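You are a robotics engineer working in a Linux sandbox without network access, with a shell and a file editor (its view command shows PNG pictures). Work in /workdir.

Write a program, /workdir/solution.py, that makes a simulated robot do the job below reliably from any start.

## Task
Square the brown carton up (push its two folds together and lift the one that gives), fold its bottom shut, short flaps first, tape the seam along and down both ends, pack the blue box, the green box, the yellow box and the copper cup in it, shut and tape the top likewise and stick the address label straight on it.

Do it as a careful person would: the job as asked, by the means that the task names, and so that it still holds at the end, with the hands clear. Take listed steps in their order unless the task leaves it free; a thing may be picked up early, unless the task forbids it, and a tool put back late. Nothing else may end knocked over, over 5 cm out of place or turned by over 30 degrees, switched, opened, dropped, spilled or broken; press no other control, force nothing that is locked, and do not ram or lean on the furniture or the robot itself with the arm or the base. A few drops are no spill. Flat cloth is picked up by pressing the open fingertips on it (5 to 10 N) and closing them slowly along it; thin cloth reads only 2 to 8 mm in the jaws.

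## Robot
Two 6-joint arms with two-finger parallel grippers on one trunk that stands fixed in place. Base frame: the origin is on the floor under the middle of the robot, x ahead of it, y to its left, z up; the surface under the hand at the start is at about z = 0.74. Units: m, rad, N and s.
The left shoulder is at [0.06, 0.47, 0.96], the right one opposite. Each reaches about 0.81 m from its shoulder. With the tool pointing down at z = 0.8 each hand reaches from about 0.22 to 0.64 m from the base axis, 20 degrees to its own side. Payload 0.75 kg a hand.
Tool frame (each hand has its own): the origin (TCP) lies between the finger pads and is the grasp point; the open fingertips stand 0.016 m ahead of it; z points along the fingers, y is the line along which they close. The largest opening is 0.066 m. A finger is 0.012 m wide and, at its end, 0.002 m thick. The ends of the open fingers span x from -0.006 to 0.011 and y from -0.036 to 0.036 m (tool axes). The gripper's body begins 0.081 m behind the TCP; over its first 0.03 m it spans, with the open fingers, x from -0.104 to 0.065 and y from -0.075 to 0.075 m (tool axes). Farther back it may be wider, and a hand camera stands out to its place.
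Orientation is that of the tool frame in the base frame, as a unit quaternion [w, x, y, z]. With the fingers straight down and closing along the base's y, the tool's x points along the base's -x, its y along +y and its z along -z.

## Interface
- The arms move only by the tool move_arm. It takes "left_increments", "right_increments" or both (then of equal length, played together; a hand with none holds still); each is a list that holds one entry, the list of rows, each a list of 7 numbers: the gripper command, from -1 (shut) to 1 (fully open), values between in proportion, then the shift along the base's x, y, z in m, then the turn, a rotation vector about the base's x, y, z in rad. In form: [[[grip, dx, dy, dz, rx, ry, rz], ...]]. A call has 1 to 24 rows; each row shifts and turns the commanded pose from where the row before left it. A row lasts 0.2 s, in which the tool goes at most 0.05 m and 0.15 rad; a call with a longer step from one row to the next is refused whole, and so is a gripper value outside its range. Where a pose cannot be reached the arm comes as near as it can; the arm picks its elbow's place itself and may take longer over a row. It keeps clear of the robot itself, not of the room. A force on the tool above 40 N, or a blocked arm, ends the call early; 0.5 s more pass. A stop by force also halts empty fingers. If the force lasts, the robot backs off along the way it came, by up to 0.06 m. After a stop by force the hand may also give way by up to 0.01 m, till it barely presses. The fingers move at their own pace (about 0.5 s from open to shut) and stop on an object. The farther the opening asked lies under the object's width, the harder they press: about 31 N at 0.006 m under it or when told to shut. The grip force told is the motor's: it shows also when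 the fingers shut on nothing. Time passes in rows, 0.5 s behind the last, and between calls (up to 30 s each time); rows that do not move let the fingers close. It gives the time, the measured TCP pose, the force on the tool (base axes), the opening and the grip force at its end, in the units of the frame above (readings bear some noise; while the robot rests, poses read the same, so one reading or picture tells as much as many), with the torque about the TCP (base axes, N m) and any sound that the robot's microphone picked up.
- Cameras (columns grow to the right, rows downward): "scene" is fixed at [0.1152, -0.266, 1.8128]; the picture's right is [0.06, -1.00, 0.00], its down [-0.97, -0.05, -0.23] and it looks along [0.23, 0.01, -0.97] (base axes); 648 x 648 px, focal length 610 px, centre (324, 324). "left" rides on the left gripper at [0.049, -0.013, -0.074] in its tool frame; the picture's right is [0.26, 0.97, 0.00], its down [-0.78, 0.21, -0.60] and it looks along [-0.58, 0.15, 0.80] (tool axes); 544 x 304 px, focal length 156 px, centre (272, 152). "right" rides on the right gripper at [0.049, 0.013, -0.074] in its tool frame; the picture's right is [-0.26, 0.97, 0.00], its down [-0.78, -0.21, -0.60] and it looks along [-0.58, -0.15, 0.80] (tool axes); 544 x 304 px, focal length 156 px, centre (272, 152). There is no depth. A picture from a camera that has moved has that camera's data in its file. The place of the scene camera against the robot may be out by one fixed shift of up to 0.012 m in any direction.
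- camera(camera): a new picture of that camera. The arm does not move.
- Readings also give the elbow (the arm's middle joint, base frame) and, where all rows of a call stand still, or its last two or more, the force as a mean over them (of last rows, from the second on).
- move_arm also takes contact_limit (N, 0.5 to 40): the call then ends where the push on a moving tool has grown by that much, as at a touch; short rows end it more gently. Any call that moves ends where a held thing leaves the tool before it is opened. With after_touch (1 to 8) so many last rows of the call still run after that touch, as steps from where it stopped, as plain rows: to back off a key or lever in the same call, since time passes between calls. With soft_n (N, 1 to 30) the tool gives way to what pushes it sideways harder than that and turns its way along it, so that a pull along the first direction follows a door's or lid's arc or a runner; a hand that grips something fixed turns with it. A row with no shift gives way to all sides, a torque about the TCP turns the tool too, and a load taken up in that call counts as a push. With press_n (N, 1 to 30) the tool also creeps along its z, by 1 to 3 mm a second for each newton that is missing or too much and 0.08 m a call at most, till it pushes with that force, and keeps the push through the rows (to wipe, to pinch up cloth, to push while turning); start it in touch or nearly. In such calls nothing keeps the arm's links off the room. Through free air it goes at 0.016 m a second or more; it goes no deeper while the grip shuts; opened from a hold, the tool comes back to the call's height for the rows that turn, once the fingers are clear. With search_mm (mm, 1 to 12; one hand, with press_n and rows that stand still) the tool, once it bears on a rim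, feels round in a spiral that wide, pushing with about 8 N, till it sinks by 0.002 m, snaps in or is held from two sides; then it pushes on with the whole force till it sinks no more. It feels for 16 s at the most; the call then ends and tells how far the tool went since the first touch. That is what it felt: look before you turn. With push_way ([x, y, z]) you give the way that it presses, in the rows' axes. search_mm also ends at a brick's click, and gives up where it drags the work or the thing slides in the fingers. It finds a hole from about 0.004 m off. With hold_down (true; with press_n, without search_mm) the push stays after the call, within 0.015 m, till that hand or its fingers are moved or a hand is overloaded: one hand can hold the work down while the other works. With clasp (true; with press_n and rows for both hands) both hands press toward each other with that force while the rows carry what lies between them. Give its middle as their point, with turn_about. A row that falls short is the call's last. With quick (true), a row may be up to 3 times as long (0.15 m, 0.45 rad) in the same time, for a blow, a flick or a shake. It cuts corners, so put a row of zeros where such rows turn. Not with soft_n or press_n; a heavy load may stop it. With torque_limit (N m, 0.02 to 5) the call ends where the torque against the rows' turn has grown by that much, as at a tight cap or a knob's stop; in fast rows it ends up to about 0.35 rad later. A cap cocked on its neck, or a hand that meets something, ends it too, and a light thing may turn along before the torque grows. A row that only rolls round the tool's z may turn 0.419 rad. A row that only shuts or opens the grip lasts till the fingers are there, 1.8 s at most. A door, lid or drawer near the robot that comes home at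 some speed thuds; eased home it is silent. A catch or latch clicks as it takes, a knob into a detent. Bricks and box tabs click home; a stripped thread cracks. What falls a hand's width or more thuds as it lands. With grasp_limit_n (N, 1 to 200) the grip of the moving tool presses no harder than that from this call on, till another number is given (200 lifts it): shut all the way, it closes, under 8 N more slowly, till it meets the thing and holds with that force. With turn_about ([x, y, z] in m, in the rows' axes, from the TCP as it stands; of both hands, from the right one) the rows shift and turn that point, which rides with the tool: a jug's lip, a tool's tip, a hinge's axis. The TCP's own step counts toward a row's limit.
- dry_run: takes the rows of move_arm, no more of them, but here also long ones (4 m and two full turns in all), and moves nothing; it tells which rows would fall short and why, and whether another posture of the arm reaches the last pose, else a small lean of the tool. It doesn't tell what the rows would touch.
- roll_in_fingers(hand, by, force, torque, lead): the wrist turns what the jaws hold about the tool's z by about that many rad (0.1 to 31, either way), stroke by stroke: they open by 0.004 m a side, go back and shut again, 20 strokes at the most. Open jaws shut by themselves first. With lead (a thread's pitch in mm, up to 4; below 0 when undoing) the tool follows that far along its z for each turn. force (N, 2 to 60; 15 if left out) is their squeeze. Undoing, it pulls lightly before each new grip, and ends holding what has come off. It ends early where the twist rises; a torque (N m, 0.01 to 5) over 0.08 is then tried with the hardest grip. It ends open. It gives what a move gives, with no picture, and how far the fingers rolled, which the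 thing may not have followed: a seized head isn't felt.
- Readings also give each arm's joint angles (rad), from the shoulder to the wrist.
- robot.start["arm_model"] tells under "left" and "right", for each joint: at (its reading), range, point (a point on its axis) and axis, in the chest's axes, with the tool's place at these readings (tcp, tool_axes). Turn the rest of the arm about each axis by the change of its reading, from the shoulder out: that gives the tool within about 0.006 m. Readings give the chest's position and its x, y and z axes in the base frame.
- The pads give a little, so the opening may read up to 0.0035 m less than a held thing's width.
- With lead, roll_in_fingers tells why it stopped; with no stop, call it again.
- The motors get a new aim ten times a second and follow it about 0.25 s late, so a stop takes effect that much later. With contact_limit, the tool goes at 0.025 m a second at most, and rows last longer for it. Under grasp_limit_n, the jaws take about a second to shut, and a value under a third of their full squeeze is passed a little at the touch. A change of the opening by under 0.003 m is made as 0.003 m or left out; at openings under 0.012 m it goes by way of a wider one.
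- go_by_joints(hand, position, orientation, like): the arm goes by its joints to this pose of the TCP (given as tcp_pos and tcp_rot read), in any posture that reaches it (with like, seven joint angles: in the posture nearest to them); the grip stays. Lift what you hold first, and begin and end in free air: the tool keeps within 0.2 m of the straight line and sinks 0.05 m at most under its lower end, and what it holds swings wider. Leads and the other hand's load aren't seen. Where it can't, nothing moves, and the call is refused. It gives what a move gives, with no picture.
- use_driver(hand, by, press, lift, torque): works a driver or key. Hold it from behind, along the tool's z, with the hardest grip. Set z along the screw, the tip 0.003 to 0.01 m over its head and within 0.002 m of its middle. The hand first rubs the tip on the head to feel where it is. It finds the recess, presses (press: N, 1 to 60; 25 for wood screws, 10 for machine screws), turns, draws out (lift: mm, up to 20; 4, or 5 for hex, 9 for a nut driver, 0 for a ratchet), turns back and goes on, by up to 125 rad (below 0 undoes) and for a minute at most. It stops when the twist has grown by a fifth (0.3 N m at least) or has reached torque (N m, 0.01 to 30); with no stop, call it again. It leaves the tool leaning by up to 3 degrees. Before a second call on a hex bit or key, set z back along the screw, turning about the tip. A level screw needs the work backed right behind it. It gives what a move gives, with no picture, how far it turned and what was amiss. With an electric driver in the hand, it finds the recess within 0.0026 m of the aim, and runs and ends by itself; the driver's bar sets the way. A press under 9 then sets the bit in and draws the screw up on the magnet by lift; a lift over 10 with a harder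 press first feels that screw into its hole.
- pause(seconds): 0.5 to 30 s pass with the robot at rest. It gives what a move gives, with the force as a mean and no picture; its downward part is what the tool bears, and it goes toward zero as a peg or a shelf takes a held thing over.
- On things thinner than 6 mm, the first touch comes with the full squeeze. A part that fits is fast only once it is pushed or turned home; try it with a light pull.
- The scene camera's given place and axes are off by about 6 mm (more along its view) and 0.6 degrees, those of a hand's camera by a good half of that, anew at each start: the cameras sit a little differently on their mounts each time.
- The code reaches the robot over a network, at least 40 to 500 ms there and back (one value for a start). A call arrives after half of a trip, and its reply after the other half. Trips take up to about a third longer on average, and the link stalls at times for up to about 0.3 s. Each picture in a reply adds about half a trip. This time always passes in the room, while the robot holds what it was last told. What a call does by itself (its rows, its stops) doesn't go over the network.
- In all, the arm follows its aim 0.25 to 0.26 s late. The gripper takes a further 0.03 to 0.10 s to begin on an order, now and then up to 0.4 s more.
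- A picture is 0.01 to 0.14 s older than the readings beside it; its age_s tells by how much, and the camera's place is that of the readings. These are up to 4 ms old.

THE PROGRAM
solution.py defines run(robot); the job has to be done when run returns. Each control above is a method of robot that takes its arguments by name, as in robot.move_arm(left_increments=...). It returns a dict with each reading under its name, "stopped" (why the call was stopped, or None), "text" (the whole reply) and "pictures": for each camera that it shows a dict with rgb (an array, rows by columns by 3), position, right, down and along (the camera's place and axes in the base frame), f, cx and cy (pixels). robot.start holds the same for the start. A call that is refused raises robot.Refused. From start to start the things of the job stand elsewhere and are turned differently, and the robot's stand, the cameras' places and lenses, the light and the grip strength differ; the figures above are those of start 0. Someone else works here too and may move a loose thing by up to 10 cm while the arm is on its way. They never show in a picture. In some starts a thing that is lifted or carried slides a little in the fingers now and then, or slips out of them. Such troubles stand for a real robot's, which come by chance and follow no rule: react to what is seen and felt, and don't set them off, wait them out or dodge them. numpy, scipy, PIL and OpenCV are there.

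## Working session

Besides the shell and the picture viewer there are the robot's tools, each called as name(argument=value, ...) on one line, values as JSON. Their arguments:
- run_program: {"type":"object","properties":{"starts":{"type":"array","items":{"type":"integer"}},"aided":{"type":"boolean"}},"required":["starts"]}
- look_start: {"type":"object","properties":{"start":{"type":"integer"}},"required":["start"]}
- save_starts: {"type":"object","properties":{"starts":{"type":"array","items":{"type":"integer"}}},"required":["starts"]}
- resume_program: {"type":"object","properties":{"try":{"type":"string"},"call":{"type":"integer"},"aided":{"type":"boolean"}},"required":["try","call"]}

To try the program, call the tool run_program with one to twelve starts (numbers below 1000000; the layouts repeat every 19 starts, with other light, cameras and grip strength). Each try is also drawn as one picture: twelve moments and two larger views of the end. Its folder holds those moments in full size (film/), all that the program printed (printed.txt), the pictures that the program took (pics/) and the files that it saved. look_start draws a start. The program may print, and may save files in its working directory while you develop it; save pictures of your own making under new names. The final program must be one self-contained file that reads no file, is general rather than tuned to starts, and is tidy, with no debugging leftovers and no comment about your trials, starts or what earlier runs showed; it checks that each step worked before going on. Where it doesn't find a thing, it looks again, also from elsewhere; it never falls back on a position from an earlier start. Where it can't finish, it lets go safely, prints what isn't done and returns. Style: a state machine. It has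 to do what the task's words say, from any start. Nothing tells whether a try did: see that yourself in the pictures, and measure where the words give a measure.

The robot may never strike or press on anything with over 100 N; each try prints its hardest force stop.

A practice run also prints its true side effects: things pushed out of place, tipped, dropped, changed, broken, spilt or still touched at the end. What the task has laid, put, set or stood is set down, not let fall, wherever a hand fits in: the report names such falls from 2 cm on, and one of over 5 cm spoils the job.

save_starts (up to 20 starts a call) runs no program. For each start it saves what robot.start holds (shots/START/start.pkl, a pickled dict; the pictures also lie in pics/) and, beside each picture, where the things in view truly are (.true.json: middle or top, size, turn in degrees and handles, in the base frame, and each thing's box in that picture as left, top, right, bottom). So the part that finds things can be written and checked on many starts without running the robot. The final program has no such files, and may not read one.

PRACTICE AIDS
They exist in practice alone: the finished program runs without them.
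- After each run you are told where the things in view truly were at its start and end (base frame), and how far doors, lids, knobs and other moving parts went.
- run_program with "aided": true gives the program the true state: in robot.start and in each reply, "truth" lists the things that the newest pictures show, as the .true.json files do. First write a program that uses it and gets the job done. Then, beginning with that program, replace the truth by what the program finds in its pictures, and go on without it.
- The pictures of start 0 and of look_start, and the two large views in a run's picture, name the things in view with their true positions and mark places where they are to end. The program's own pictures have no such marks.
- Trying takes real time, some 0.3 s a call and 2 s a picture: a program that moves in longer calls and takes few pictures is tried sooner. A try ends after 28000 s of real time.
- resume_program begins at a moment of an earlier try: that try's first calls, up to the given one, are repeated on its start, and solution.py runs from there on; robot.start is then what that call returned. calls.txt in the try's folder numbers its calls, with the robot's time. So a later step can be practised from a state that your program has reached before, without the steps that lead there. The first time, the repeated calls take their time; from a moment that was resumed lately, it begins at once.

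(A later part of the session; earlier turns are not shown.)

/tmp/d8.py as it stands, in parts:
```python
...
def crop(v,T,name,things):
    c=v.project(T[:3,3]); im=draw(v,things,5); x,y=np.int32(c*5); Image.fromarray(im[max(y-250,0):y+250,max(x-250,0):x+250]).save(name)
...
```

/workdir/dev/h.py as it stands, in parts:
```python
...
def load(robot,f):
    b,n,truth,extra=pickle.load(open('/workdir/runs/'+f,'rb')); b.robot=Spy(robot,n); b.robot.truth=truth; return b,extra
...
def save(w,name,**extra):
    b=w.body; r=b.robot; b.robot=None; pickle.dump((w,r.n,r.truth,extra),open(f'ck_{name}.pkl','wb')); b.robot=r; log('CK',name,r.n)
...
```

```bash
cd /workdir; cp solution.py /workdir/solution_184.py; cp -r src /tmp/src_184; python3 - <<'E'
from PIL import Image
ims=[Image.open(f'/workdir/runs/184_start{s}/film.png').crop((120,600,520,1000)) for s in range(236,248)]
W=Image.new('RGB',(1600,1200))
for i,m in enumerate(ims): W.paste(m,(i%4*400,i//4*400))
W.save('/tmp/a.png')
E
ls runs/184_start243/pics | wc -l; ls runs/184_start243/pics | head -5; cat src/70_packing.py
```

```text
468
000_left.json
000_left.png
000_right.json
000_right.png
000_scene.json
# ---------------------------------------------------------------- packing

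FLOOR = TABLE + 0.0068
# The hand fits into the carton only leaning, and with its fingertips no lower than this over the floor.
PACKING_TILT, PACKING_HEIGHT, PACKING_ACROSS = rad(23), 0.037, 0.038
# Beside the carton there has to be room in which the right arm can take an item.
PACKING_LEFTMOST = -0.165
# The long wall that the hand leans towards, and the places along the carton at which an item goes down and stays.
# On its way between them the green box sweeps the blue one to the end, where the hand cannot reach.
SLOTS = {"blue box": (1, 0.029, 0.029), "green box": (1, -0.029, 0.031), "yellow box": (1, -0.027, -0.027), "copper cup": (-1, -0.023, -0.023)}


def packing_grips(item):
    """Tool poses in the item's frame. A box is held by one end, so that the other can reach down to the floor."""
    point, pitch = vec(0, 0, item.half[2] - 0.009), 0.0
    if not item.round:
        point = vec(item.half[0] * 0.62, 0, item.half[2] - 0.012)
        along, up = point[[0, 2]] + item.half[[0, 2]]
        pitch = math.asin(PACKING_HEIGHT / math.hypot(along, up)) - math.atan2(up, along)
    return np.array([planar(0, 0, azimuth, 0) @ tips_at(point, leaning(X, PACKING_TILT - pitch)) for azimuth in azimuths(item)])


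def packing_frame(carton):
    """Frame on the carton's floor with x along the seam and y away from the right arm."""
    return planar(*carton.seam_frame[:2, 3], wrap(bearing(carton.T[:3, 0]) + rad(30), math.pi) - rad(30), FLOOR)


def plan_packing(arm, item, carton, solids):
    """How the item, held in a packing grip, is lowered into the carton, makes room there and comes to its place."""
    frame, (side, enter, rest) = packing_frame(carton), SLOTS[item.name]

    def tool(along, height):
        point = vec(along, side * (PACKING_ACROSS - 0.25 * max(height - 0.06, 0)), PACKING_HEIGHT + height)
        return frame @ tips_at(point, leaning(Y * side, PACKING_TILT))

    path = [tool(enter / 3, 0.165), tool(enter / 3, 0.045), tool(enter, 0.038), tool(enter, 0.009),
            tool(rest, 0.007), tool(rest, 0), tool(rest / 2, 0.045), tool(0, 0.165)]
    return arm.choose([path], 0, solids, ways=(False,))


def packing_grip(arm, item, T, solids):
    """The grip in which the arm can take the item at the pose T to pack it, or None."""
    grips = packing_grips(item)
    choice = arm.choose(descents(T @ grips), 0, solids, open_for(item), ways=(False,))
    return grips[choice.index] if choice and choice.score > 0.5 else None


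def is_packed(bench, view, item):
    """Whether the item is seen in the carton, or was put there and is not seen elsewhere."""
    frame = packing_frame(bench.carton)
    if not bench.locate(item, view):
        floor = view.project(apply(frame, np.stack(np.mgrid[-0.1:0.1:CELL, -0.065:0.065:CELL, 0.02:0.021], -1)[:, :, 0]))
        hue = sample(view.hsv[..., 0], floor)
        if (sample(view.mask(item.tint), floor) * (np.abs(hue - np.median(hue)) > 7)).sum() > 15:
            return True
    return (np.abs(apply(np.linalg.inv(frame), item.T[:3, 3])[:2]) < (HALF_LENGTH, HALF_WIDTH)).all()


def pack(bench, item):
    """Take one step towards having the item in the carton."""
    body, arm, carton, solids = bench.body, bench.body.right, bench.carton, bench.solids(item)
    grip = packing_grip(arm, item, item.T, solids)
    if grip is None:
        handy = (T for T in free_places(bench, item, vec(0.34, -0.03, 0))
                 if all(packing_grip(arm, item, moved(T, Y * shift), solids) is not None for shift in (0.012, -0.005)))
        if not transfer(bench, item, handy):
            make_room(bench, item, [(planar(0.34, -0.03, 0), vec(0.08, 0.06, 0.05))])
        return
    choice = plan_packing(arm, item, carton, bench.lasting())
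    take(bench, arm, item, grip, False)
    body.travel(arm, choice.joints[0], solids, gently=True)
    body.go({arm: choice.poses[0]}, fix=2, within=0.002)
    for T in choice.poses[1:5]:
        body.go({arm: T}, pace=0.008, fix=2, within=0.0015)
    set_down(body, arm, item, choice.poses[5])
    item.T = choice.poses[5] @ np.linalg.inv(grip)
    for T in choice.poses[6:]:
        body.go({arm: T}, pace=0.012, fix=1, within=0.002)
```

View /tmp/a.png

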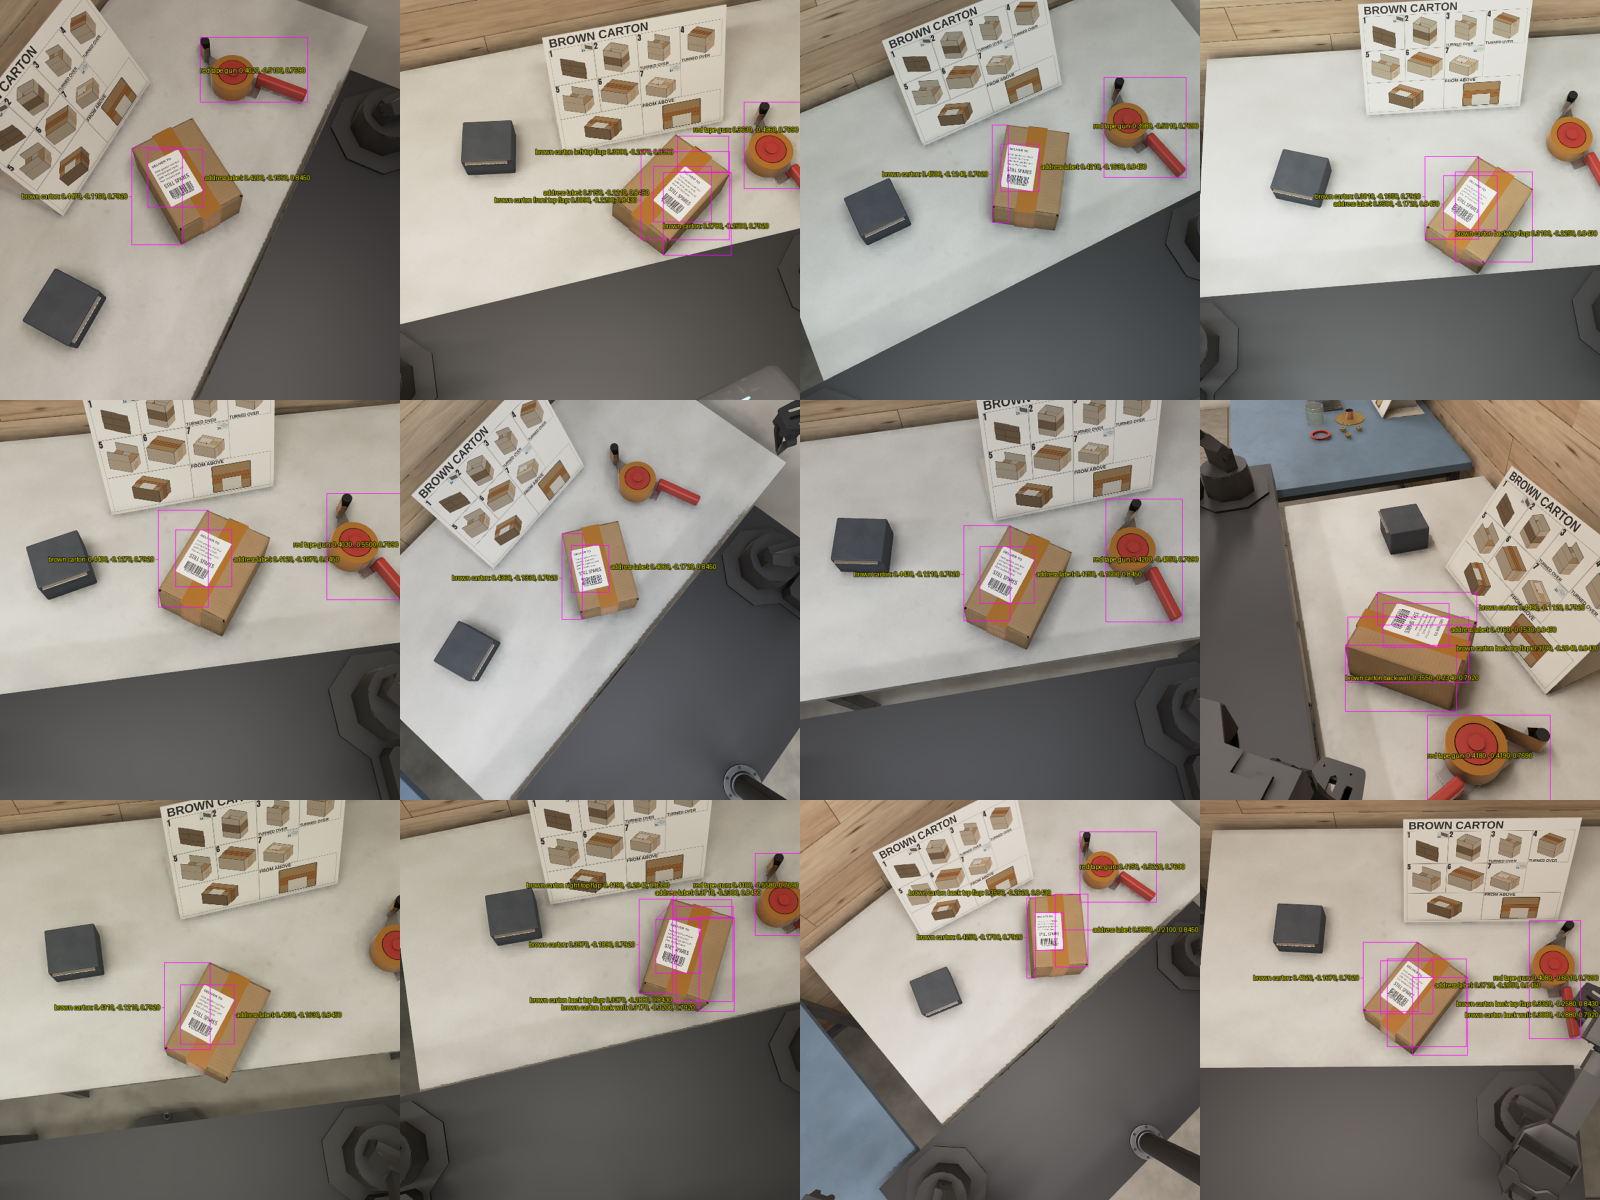

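```bash
cd /workdir; cat > /tmp/ver.py <<'E'
import glob,json,re,numpy as np,cv2
from PIL import Image,ImageDraw
C=Image.new('RGB',(1600,1200)); TB=Image.new('RGB',(4*400,12*160))
for k,s in enumerate(range(236,248)):
    P=sorted(glob.glob(f'runs/184_start{s}/pics/*.png'),key=lambda p:int(re.findall(r'/(\d+)_',p)[-1]))
    kinds=''.join(p.split('_')[-1][0] for p in P)
    S=[p for p in P if p.endswith('scene.png')]
    J=json.load(open(S[0][:-4]+'.json')); J=J.get('camera',J) if isinstance(J.get('camera'),dict) else J
    if k==0: print(J)
    pos,r,d,a=(np.array(J[x]) for x in('position','right','down','along')); f=J['f']
    pr=lambda q:np.array([J['cx']+f*(q-pos)@r/((q-pos)@a),J['cy']+f*(q-pos)@d/((q-pos)@a)])
    c=pr(np.array([.40,-.21,.79])); h=f*.24/np.linalg.norm(pos-[.4,-.21,.79]); box=tuple(np.int32([*(c-h),*(c+h)]))
    sc=[]
    for p in S:
        hsv=cv2.cvtColor(np.array(Image.open(p).convert('RGB').crop(box)),cv2.COLOR_RGB2HSV)
        sc.append(int(((hsv[...,0]>45)&(hsv[...,0]<125)&(hsv[...,1]>90)&(hsv[...,2]>40)).sum()))
    tabs=[m.start()+2 for m in re.finditer('(?=sslrs)',kinds) if kinds[m.start()+4:m.start()+7]!='slr']
    print(s,[P[i].split('/')[-1] for i in tabs])
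    np.save(f'/tmp/sc{s}.npy',sc)
    n=lambda p:int(re.findall(r'/(\d+)_',p)[-1])
    last=max(i for i,v in enumerate(sc) if v>0.5*np.sort(sc)[-6])
    C.paste(Image.open(S[last]).crop(box).resize((400,400),Image.LANCZOS),(k%4*400,k//4*400))
C.save('/tmp/a.png')
E
tools/py /tmp/ver.py; ls runs/184_start236/pics | grep png | sort -n | sed 's/.*_//;s/\(.\).*/\1/' | tr -d '\n'
```

```text
{'position': [0.1869, 0.1869, 1.7348], 'right': [-0.8966, -0.4428, 0.0], 'down': [-0.412, 0.8342, -0.3665], 'along': [0.1623, -0.3286, -0.9304], 'f': 736.0, 'cx': 324.0, 'cy': 324.0, 'age_s': 0.037}
236 ['618_left.png', '1347_left.png']
237 ['648_left.png', '1479_left.png']
238 ['631_left.png', '1397_left.png']
239 ['668_left.png', '1467_left.png']
240 ['677_left.png', '1396_left.png']
241 ['680_left.png', '1421_left.png']
242 ['588_left.png', '1319_left.png']
243 ['651_left.png', '1602_left.png']
244 ['685_left.png', '1437_left.png']
245 ['653_left.png', '1376_left.png']
246 ['662_left.png', '1390_left.png']
247 ['630_left.png', '1375_left.png']
lrssrrrrrrrrrrllllllllllsslslslsssssssssssssrrrsrrslrslrslrslrslrslrslrslrslrslrslrslrslrslrslrrsslrslssssssssslsrslsrslsrslsrssssssssssrrrsrslrslrslrslrslrslrslrslrslrslrslrslrslrslrslrrsslrsssssssssTraceback (most recent call last):
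  File "/tmp/ver.py", line 21, in <module>
    last=max(i for i,v in enumerate(sc) if v>0.5*np.sort(sc)[-6])
ValueError: max() iterable argument is empty
```

View /tmp/a.png

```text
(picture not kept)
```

```bash
cd /workdir; cat > /tmp/ver.py <<'E'
import glob,json,re,numpy as np,cv2
from PIL import Image,ImageDraw
C=Image.new('RGB',(1600,1200)); TB=Image.new('RGB',(8*245,6*200))
for k,s in enumerate(range(236,248)):
    P=sorted(glob.glob(f'runs/184_start{s}/pics/*.png'),key=lambda p:int(re.findall(r'/(\d+)_',p)[-1]))
    kinds=''.join(p.split('_')[-1][0] for p in P)
    tabs=[m.start()+2 for m in re.finditer('(?=sslrs)',kinds) if kinds[m.start()+4:m.start()+7]!='slr']
    run=[m for m in re.finditer('rs{6,}r',kinds[:tabs[1]]) if m.start()>tabs[0]][-1]
    p=P[run.start()+3]; J=json.load(open(p[:-4]+'.json')) if glob.glob(p[:-4]+'.json') else None
    pos,r,d,a=(np.array(J[x]) for x in('position','right','down','along')); f=J['f']
    pr=lambda q:np.array([J['cx']+f*(q-pos)@r/((q-pos)@a),J['cy']+f*(q-pos)@d/((q-pos)@a)])
    c=pr(np.array([.38,-.2,.81])); h=f*.2/np.linalg.norm(pos-[.38,-.2,.81]); box=tuple(np.int32([*(c-h),*(c+h)]))
    im=Image.open(p).convert('RGB').crop(box).resize((400,400),Image.LANCZOS).point(lambda v:int(255*(v/255)**0.7)); ImageDraw.Draw(im).text((4,4),f'{s} {p.split("/")[-1]}',fill=(255,0,0))
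    C.paste(im,(k%4*400,k//4*400))
    for j,i in enumerate([tabs[0],tabs[0]+1,tabs[1],tabs[1]+1]):
        im=Image.open(P[i]).convert('RGB').crop((150,20,395,220)).point(lambda v:int(255*(v/255)**0.7)); ImageDraw.Draw(im).text((4,4),f'{s} {"bottom" if j<2 else "top"}',fill=(255,0,0))
        TB.paste(im,((k%2*4+j)*245,k//2*200))
C.save('/tmp/b.png'); TB.save('/tmp/c.png')
E
tools/py /tmp/ver.py
```

```text
(no output)
```

View /tmp/b.png

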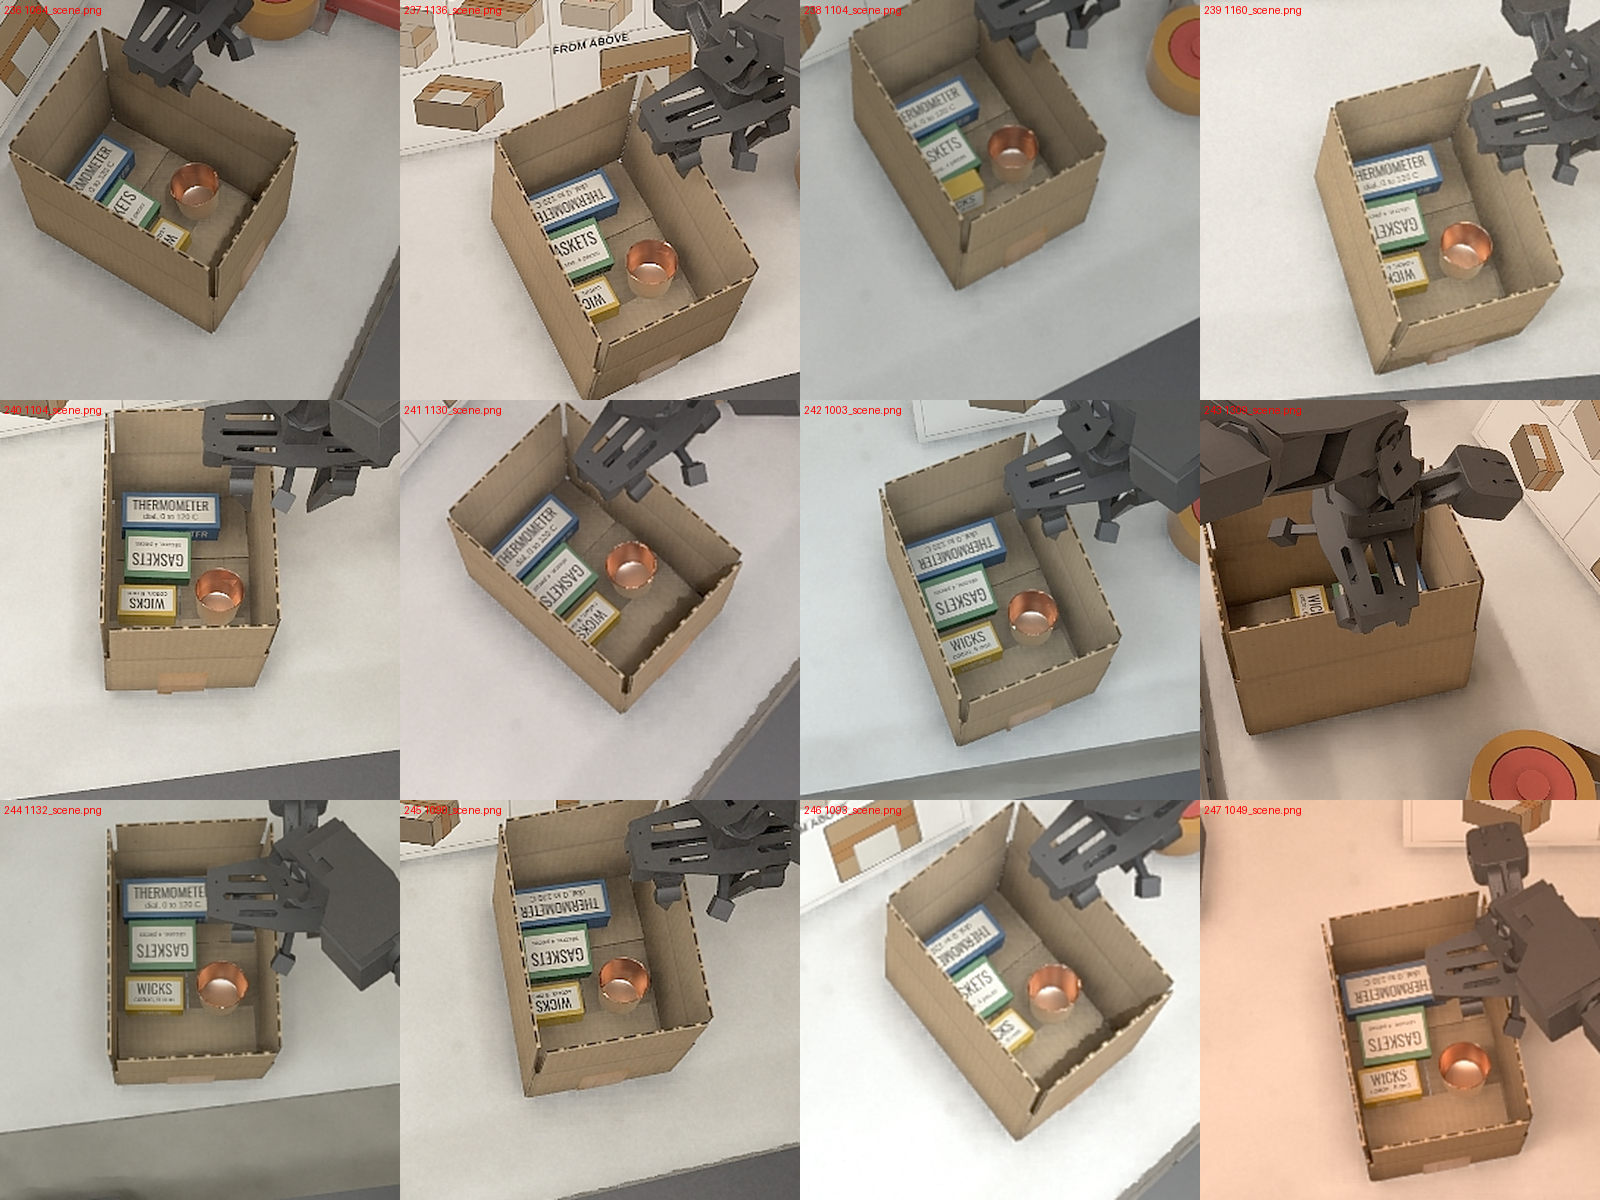

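View /tmp/c.png

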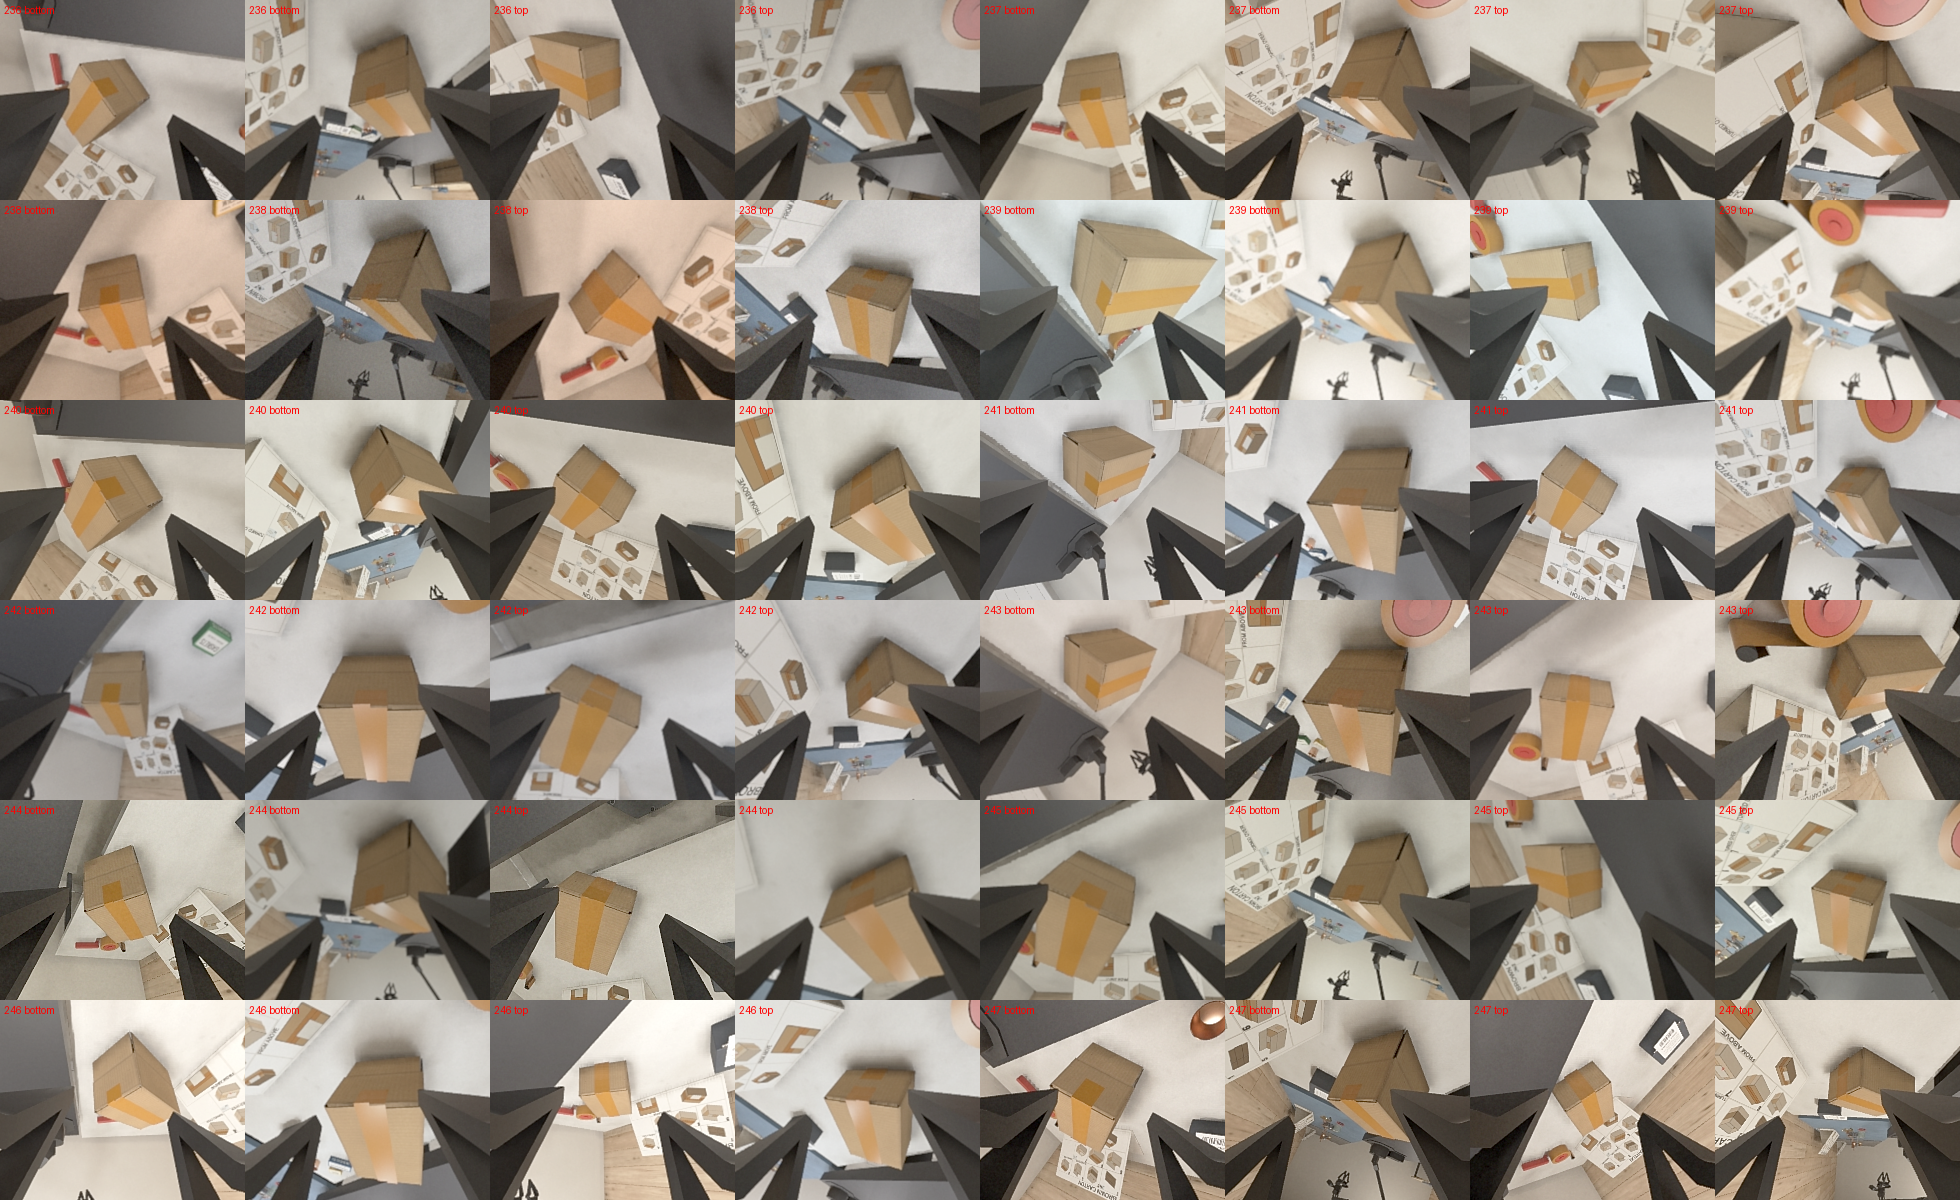

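```bash
cd /workdir; grep -n "stopped" -B8 -A10 src/30_body.py | sed -n 1,60p | cut -c1-170; for s in 237 238 239 243 247; do echo == $s; grep -v "move_arm$\|camera$\|go_by_joints$\|pause$" runs/184_start$s/calls.txt | head -5; done; cat > /tmp/v2.py <<'E'
import glob,re
from PIL import Image,ImageDraw
def pics(s): return sorted(glob.glob(f'runs/184_start{s}/pics/*.png'),key=lambda p:int(re.findall(r'/(\d+)_',p)[-1]))
n=lambda p:int(re.findall(r'/(\d+)_',p)[-1])
rows=[[p for p in pics(243) if 'scene' in p and 1200<n(p)<1400][:6],[p for p in pics(243) if 'scene' in p and 770<n(p)<1050][::2][:6],
      [p for p in pics(237) if 'scene' in p and 650<n(p)<830][::2][:6],[p for p in pics(237) if 'scene' in p and 830<=n(p)<1100][::2][:6]]
W=Image.new('RGB',(6*324,4*324))
for r,row in enumerate(rows):
    for c,p in enumerate(row):
        im=Image.open(p).convert('RGB').resize((324,324),Image.LANCZOS); ImageDraw.Draw(im).text((4,4),p[14:17]+' '+str(n(p)),fill=(255,0,0)); W.paste(im,(c*324,r*324))
W.save('/tmp/b.png')
E
tools/py /tmp/v2.py
```

```text
66-            arm.told, arm.aim = told[-1], poses[-1]
67-        parts = np.ceil(np.max([np.maximum(np.linalg.norm(r[:, :3], axis=1) / 0.048, np.linalg.norm(r[:, 3:], axis=1) / 0.145)
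68-                                for r in rows.values()], 0) + 1e-9).astype(int)
69-        rows = {arm: np.repeat(r / parts[:, None], parts, 0) for arm, r in rows.items()}
70-        for first in range(0, parts.sum(), 24):
71-            reply = self.call("move_arm", **options, **{
72-                arm.side + "_increments": [[self.row(arm, r[:3], r[3:]) for r in all_rows[first:first + 24]]]
73-                for arm, all_rows in rows.items()})
74:            if reply["stopped"] or "out of reach" in reply["text"]:
75-                self.rebase(*tracks)
76-                return False
77-        return True
78-
79-    def move(self, goals, pace=0.02, spin=0.1, fix=0, within=0.001, loose=None, **options):
80-        """Move arms together through their waypoints, then correct them up to fix times, but not along loose."""
81-        paths = {arm: [arm.aim] + (list(goal) if isinstance(goal, list) else [goal]) for arm, goal in goals.items()}
82-        legs = range(len(next(iter(paths.values()))) - 1)
83-        counts = [max(steps(path[i], path[i + 1], pace, spin) for path in paths.values()) for i in legs]
84-        tracks = {arm: np.concatenate([between(path[i], path[i + 1], counts[i]) for i in legs])
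--
99-                    off.append(arm)
100-            if off and not self.play({arm: arm.aim[None] for arm in off}):
101-                return False
102-        return True
103-
104-    def go(self, goals, **options):
105-        """A move that has to run to its end."""
106-        if not self.move(goals, **options):
107:            raise Setback("a move was stopped")
108-
109-    def shift(self, shifts, **options):
110-        return self.move({arm: moved(arm.aim, shift) for arm, shift in shifts.items()}, **options)
111-
112-    def grip(self, arm, opening, **options):
113-        arm.opening = opening
114-        self.play({arm: np.tile(arm.aim, (3, 1, 1))}, **options)
115-
116-    def press(self, arm, way, force, goals=(), wait=4, pace=0.003, **options):
117-        """Push along way with a steady force, for wait rows at rest and then on, across way, through the goals."""
--
178-        T = arm.reading(read)
179-        try:
180-            reply = self.call("go_by_joints", hand=arm.side, position=T[:3, 3].tolist(),
181-                              orientation=np.roll(Rotation.from_matrix(T[:3, :3]).as_quat(), 1).tolist(),
182-                              like=np.insert(read, 2, 0).tolist())
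183-        except Setback:
184-            return False
185-        arm.told, arm.aim, arm.lead = T, arm.forward(q), np.zeros(6)
186:        if reply["stopped"]:
187-            self.rebase(arm)
188:            raise Setback(f"the {arm.side} arm was stopped on its way")
189-        return True
== 237
== 238
== 239
== 243
== 247
```

View /tmp/b.png

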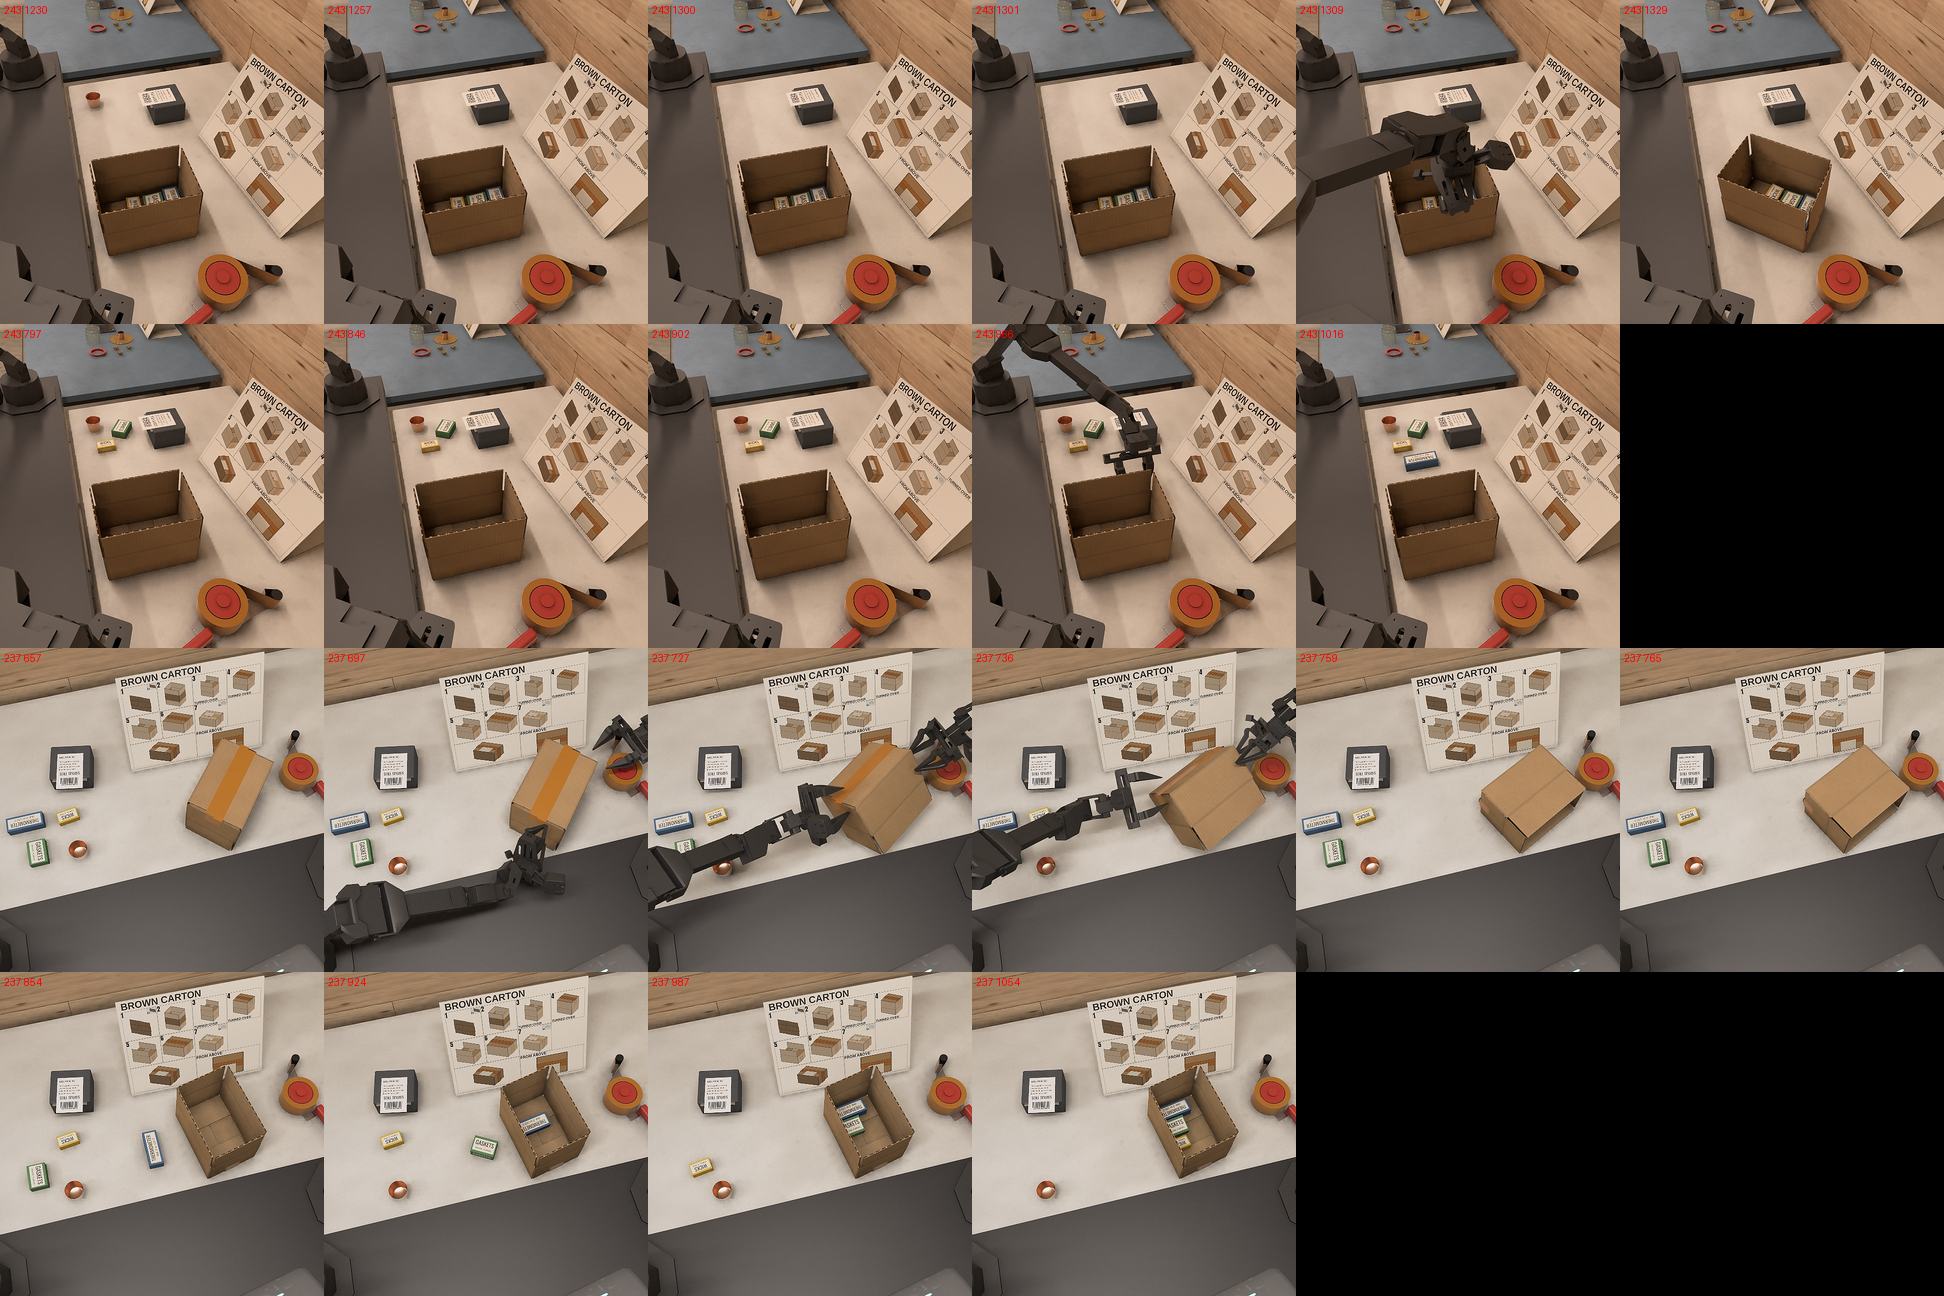

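```bash
cd /workdir; cmp solution.py runs/184_start247/solution.py && echo "identical to the file that ran"; grep -n "^import\|^from" solution.py | tr '\n' ';'; echo; grep -c "truth\|pickle\|sys.path\|/workdir" solution.py
```

```text
identical to the file that ran
2:import contextlib;3:import copy;4:import itertools;5:import math;6:import re;7:from collections import Counter, namedtuple;9:import cv2;10:import numpy as np;11:from scipy.ndimage import uniform_filter;12:from scipy.spatial import ConvexHull;13:from scipy.spatial.transform import Rotation;
0
```

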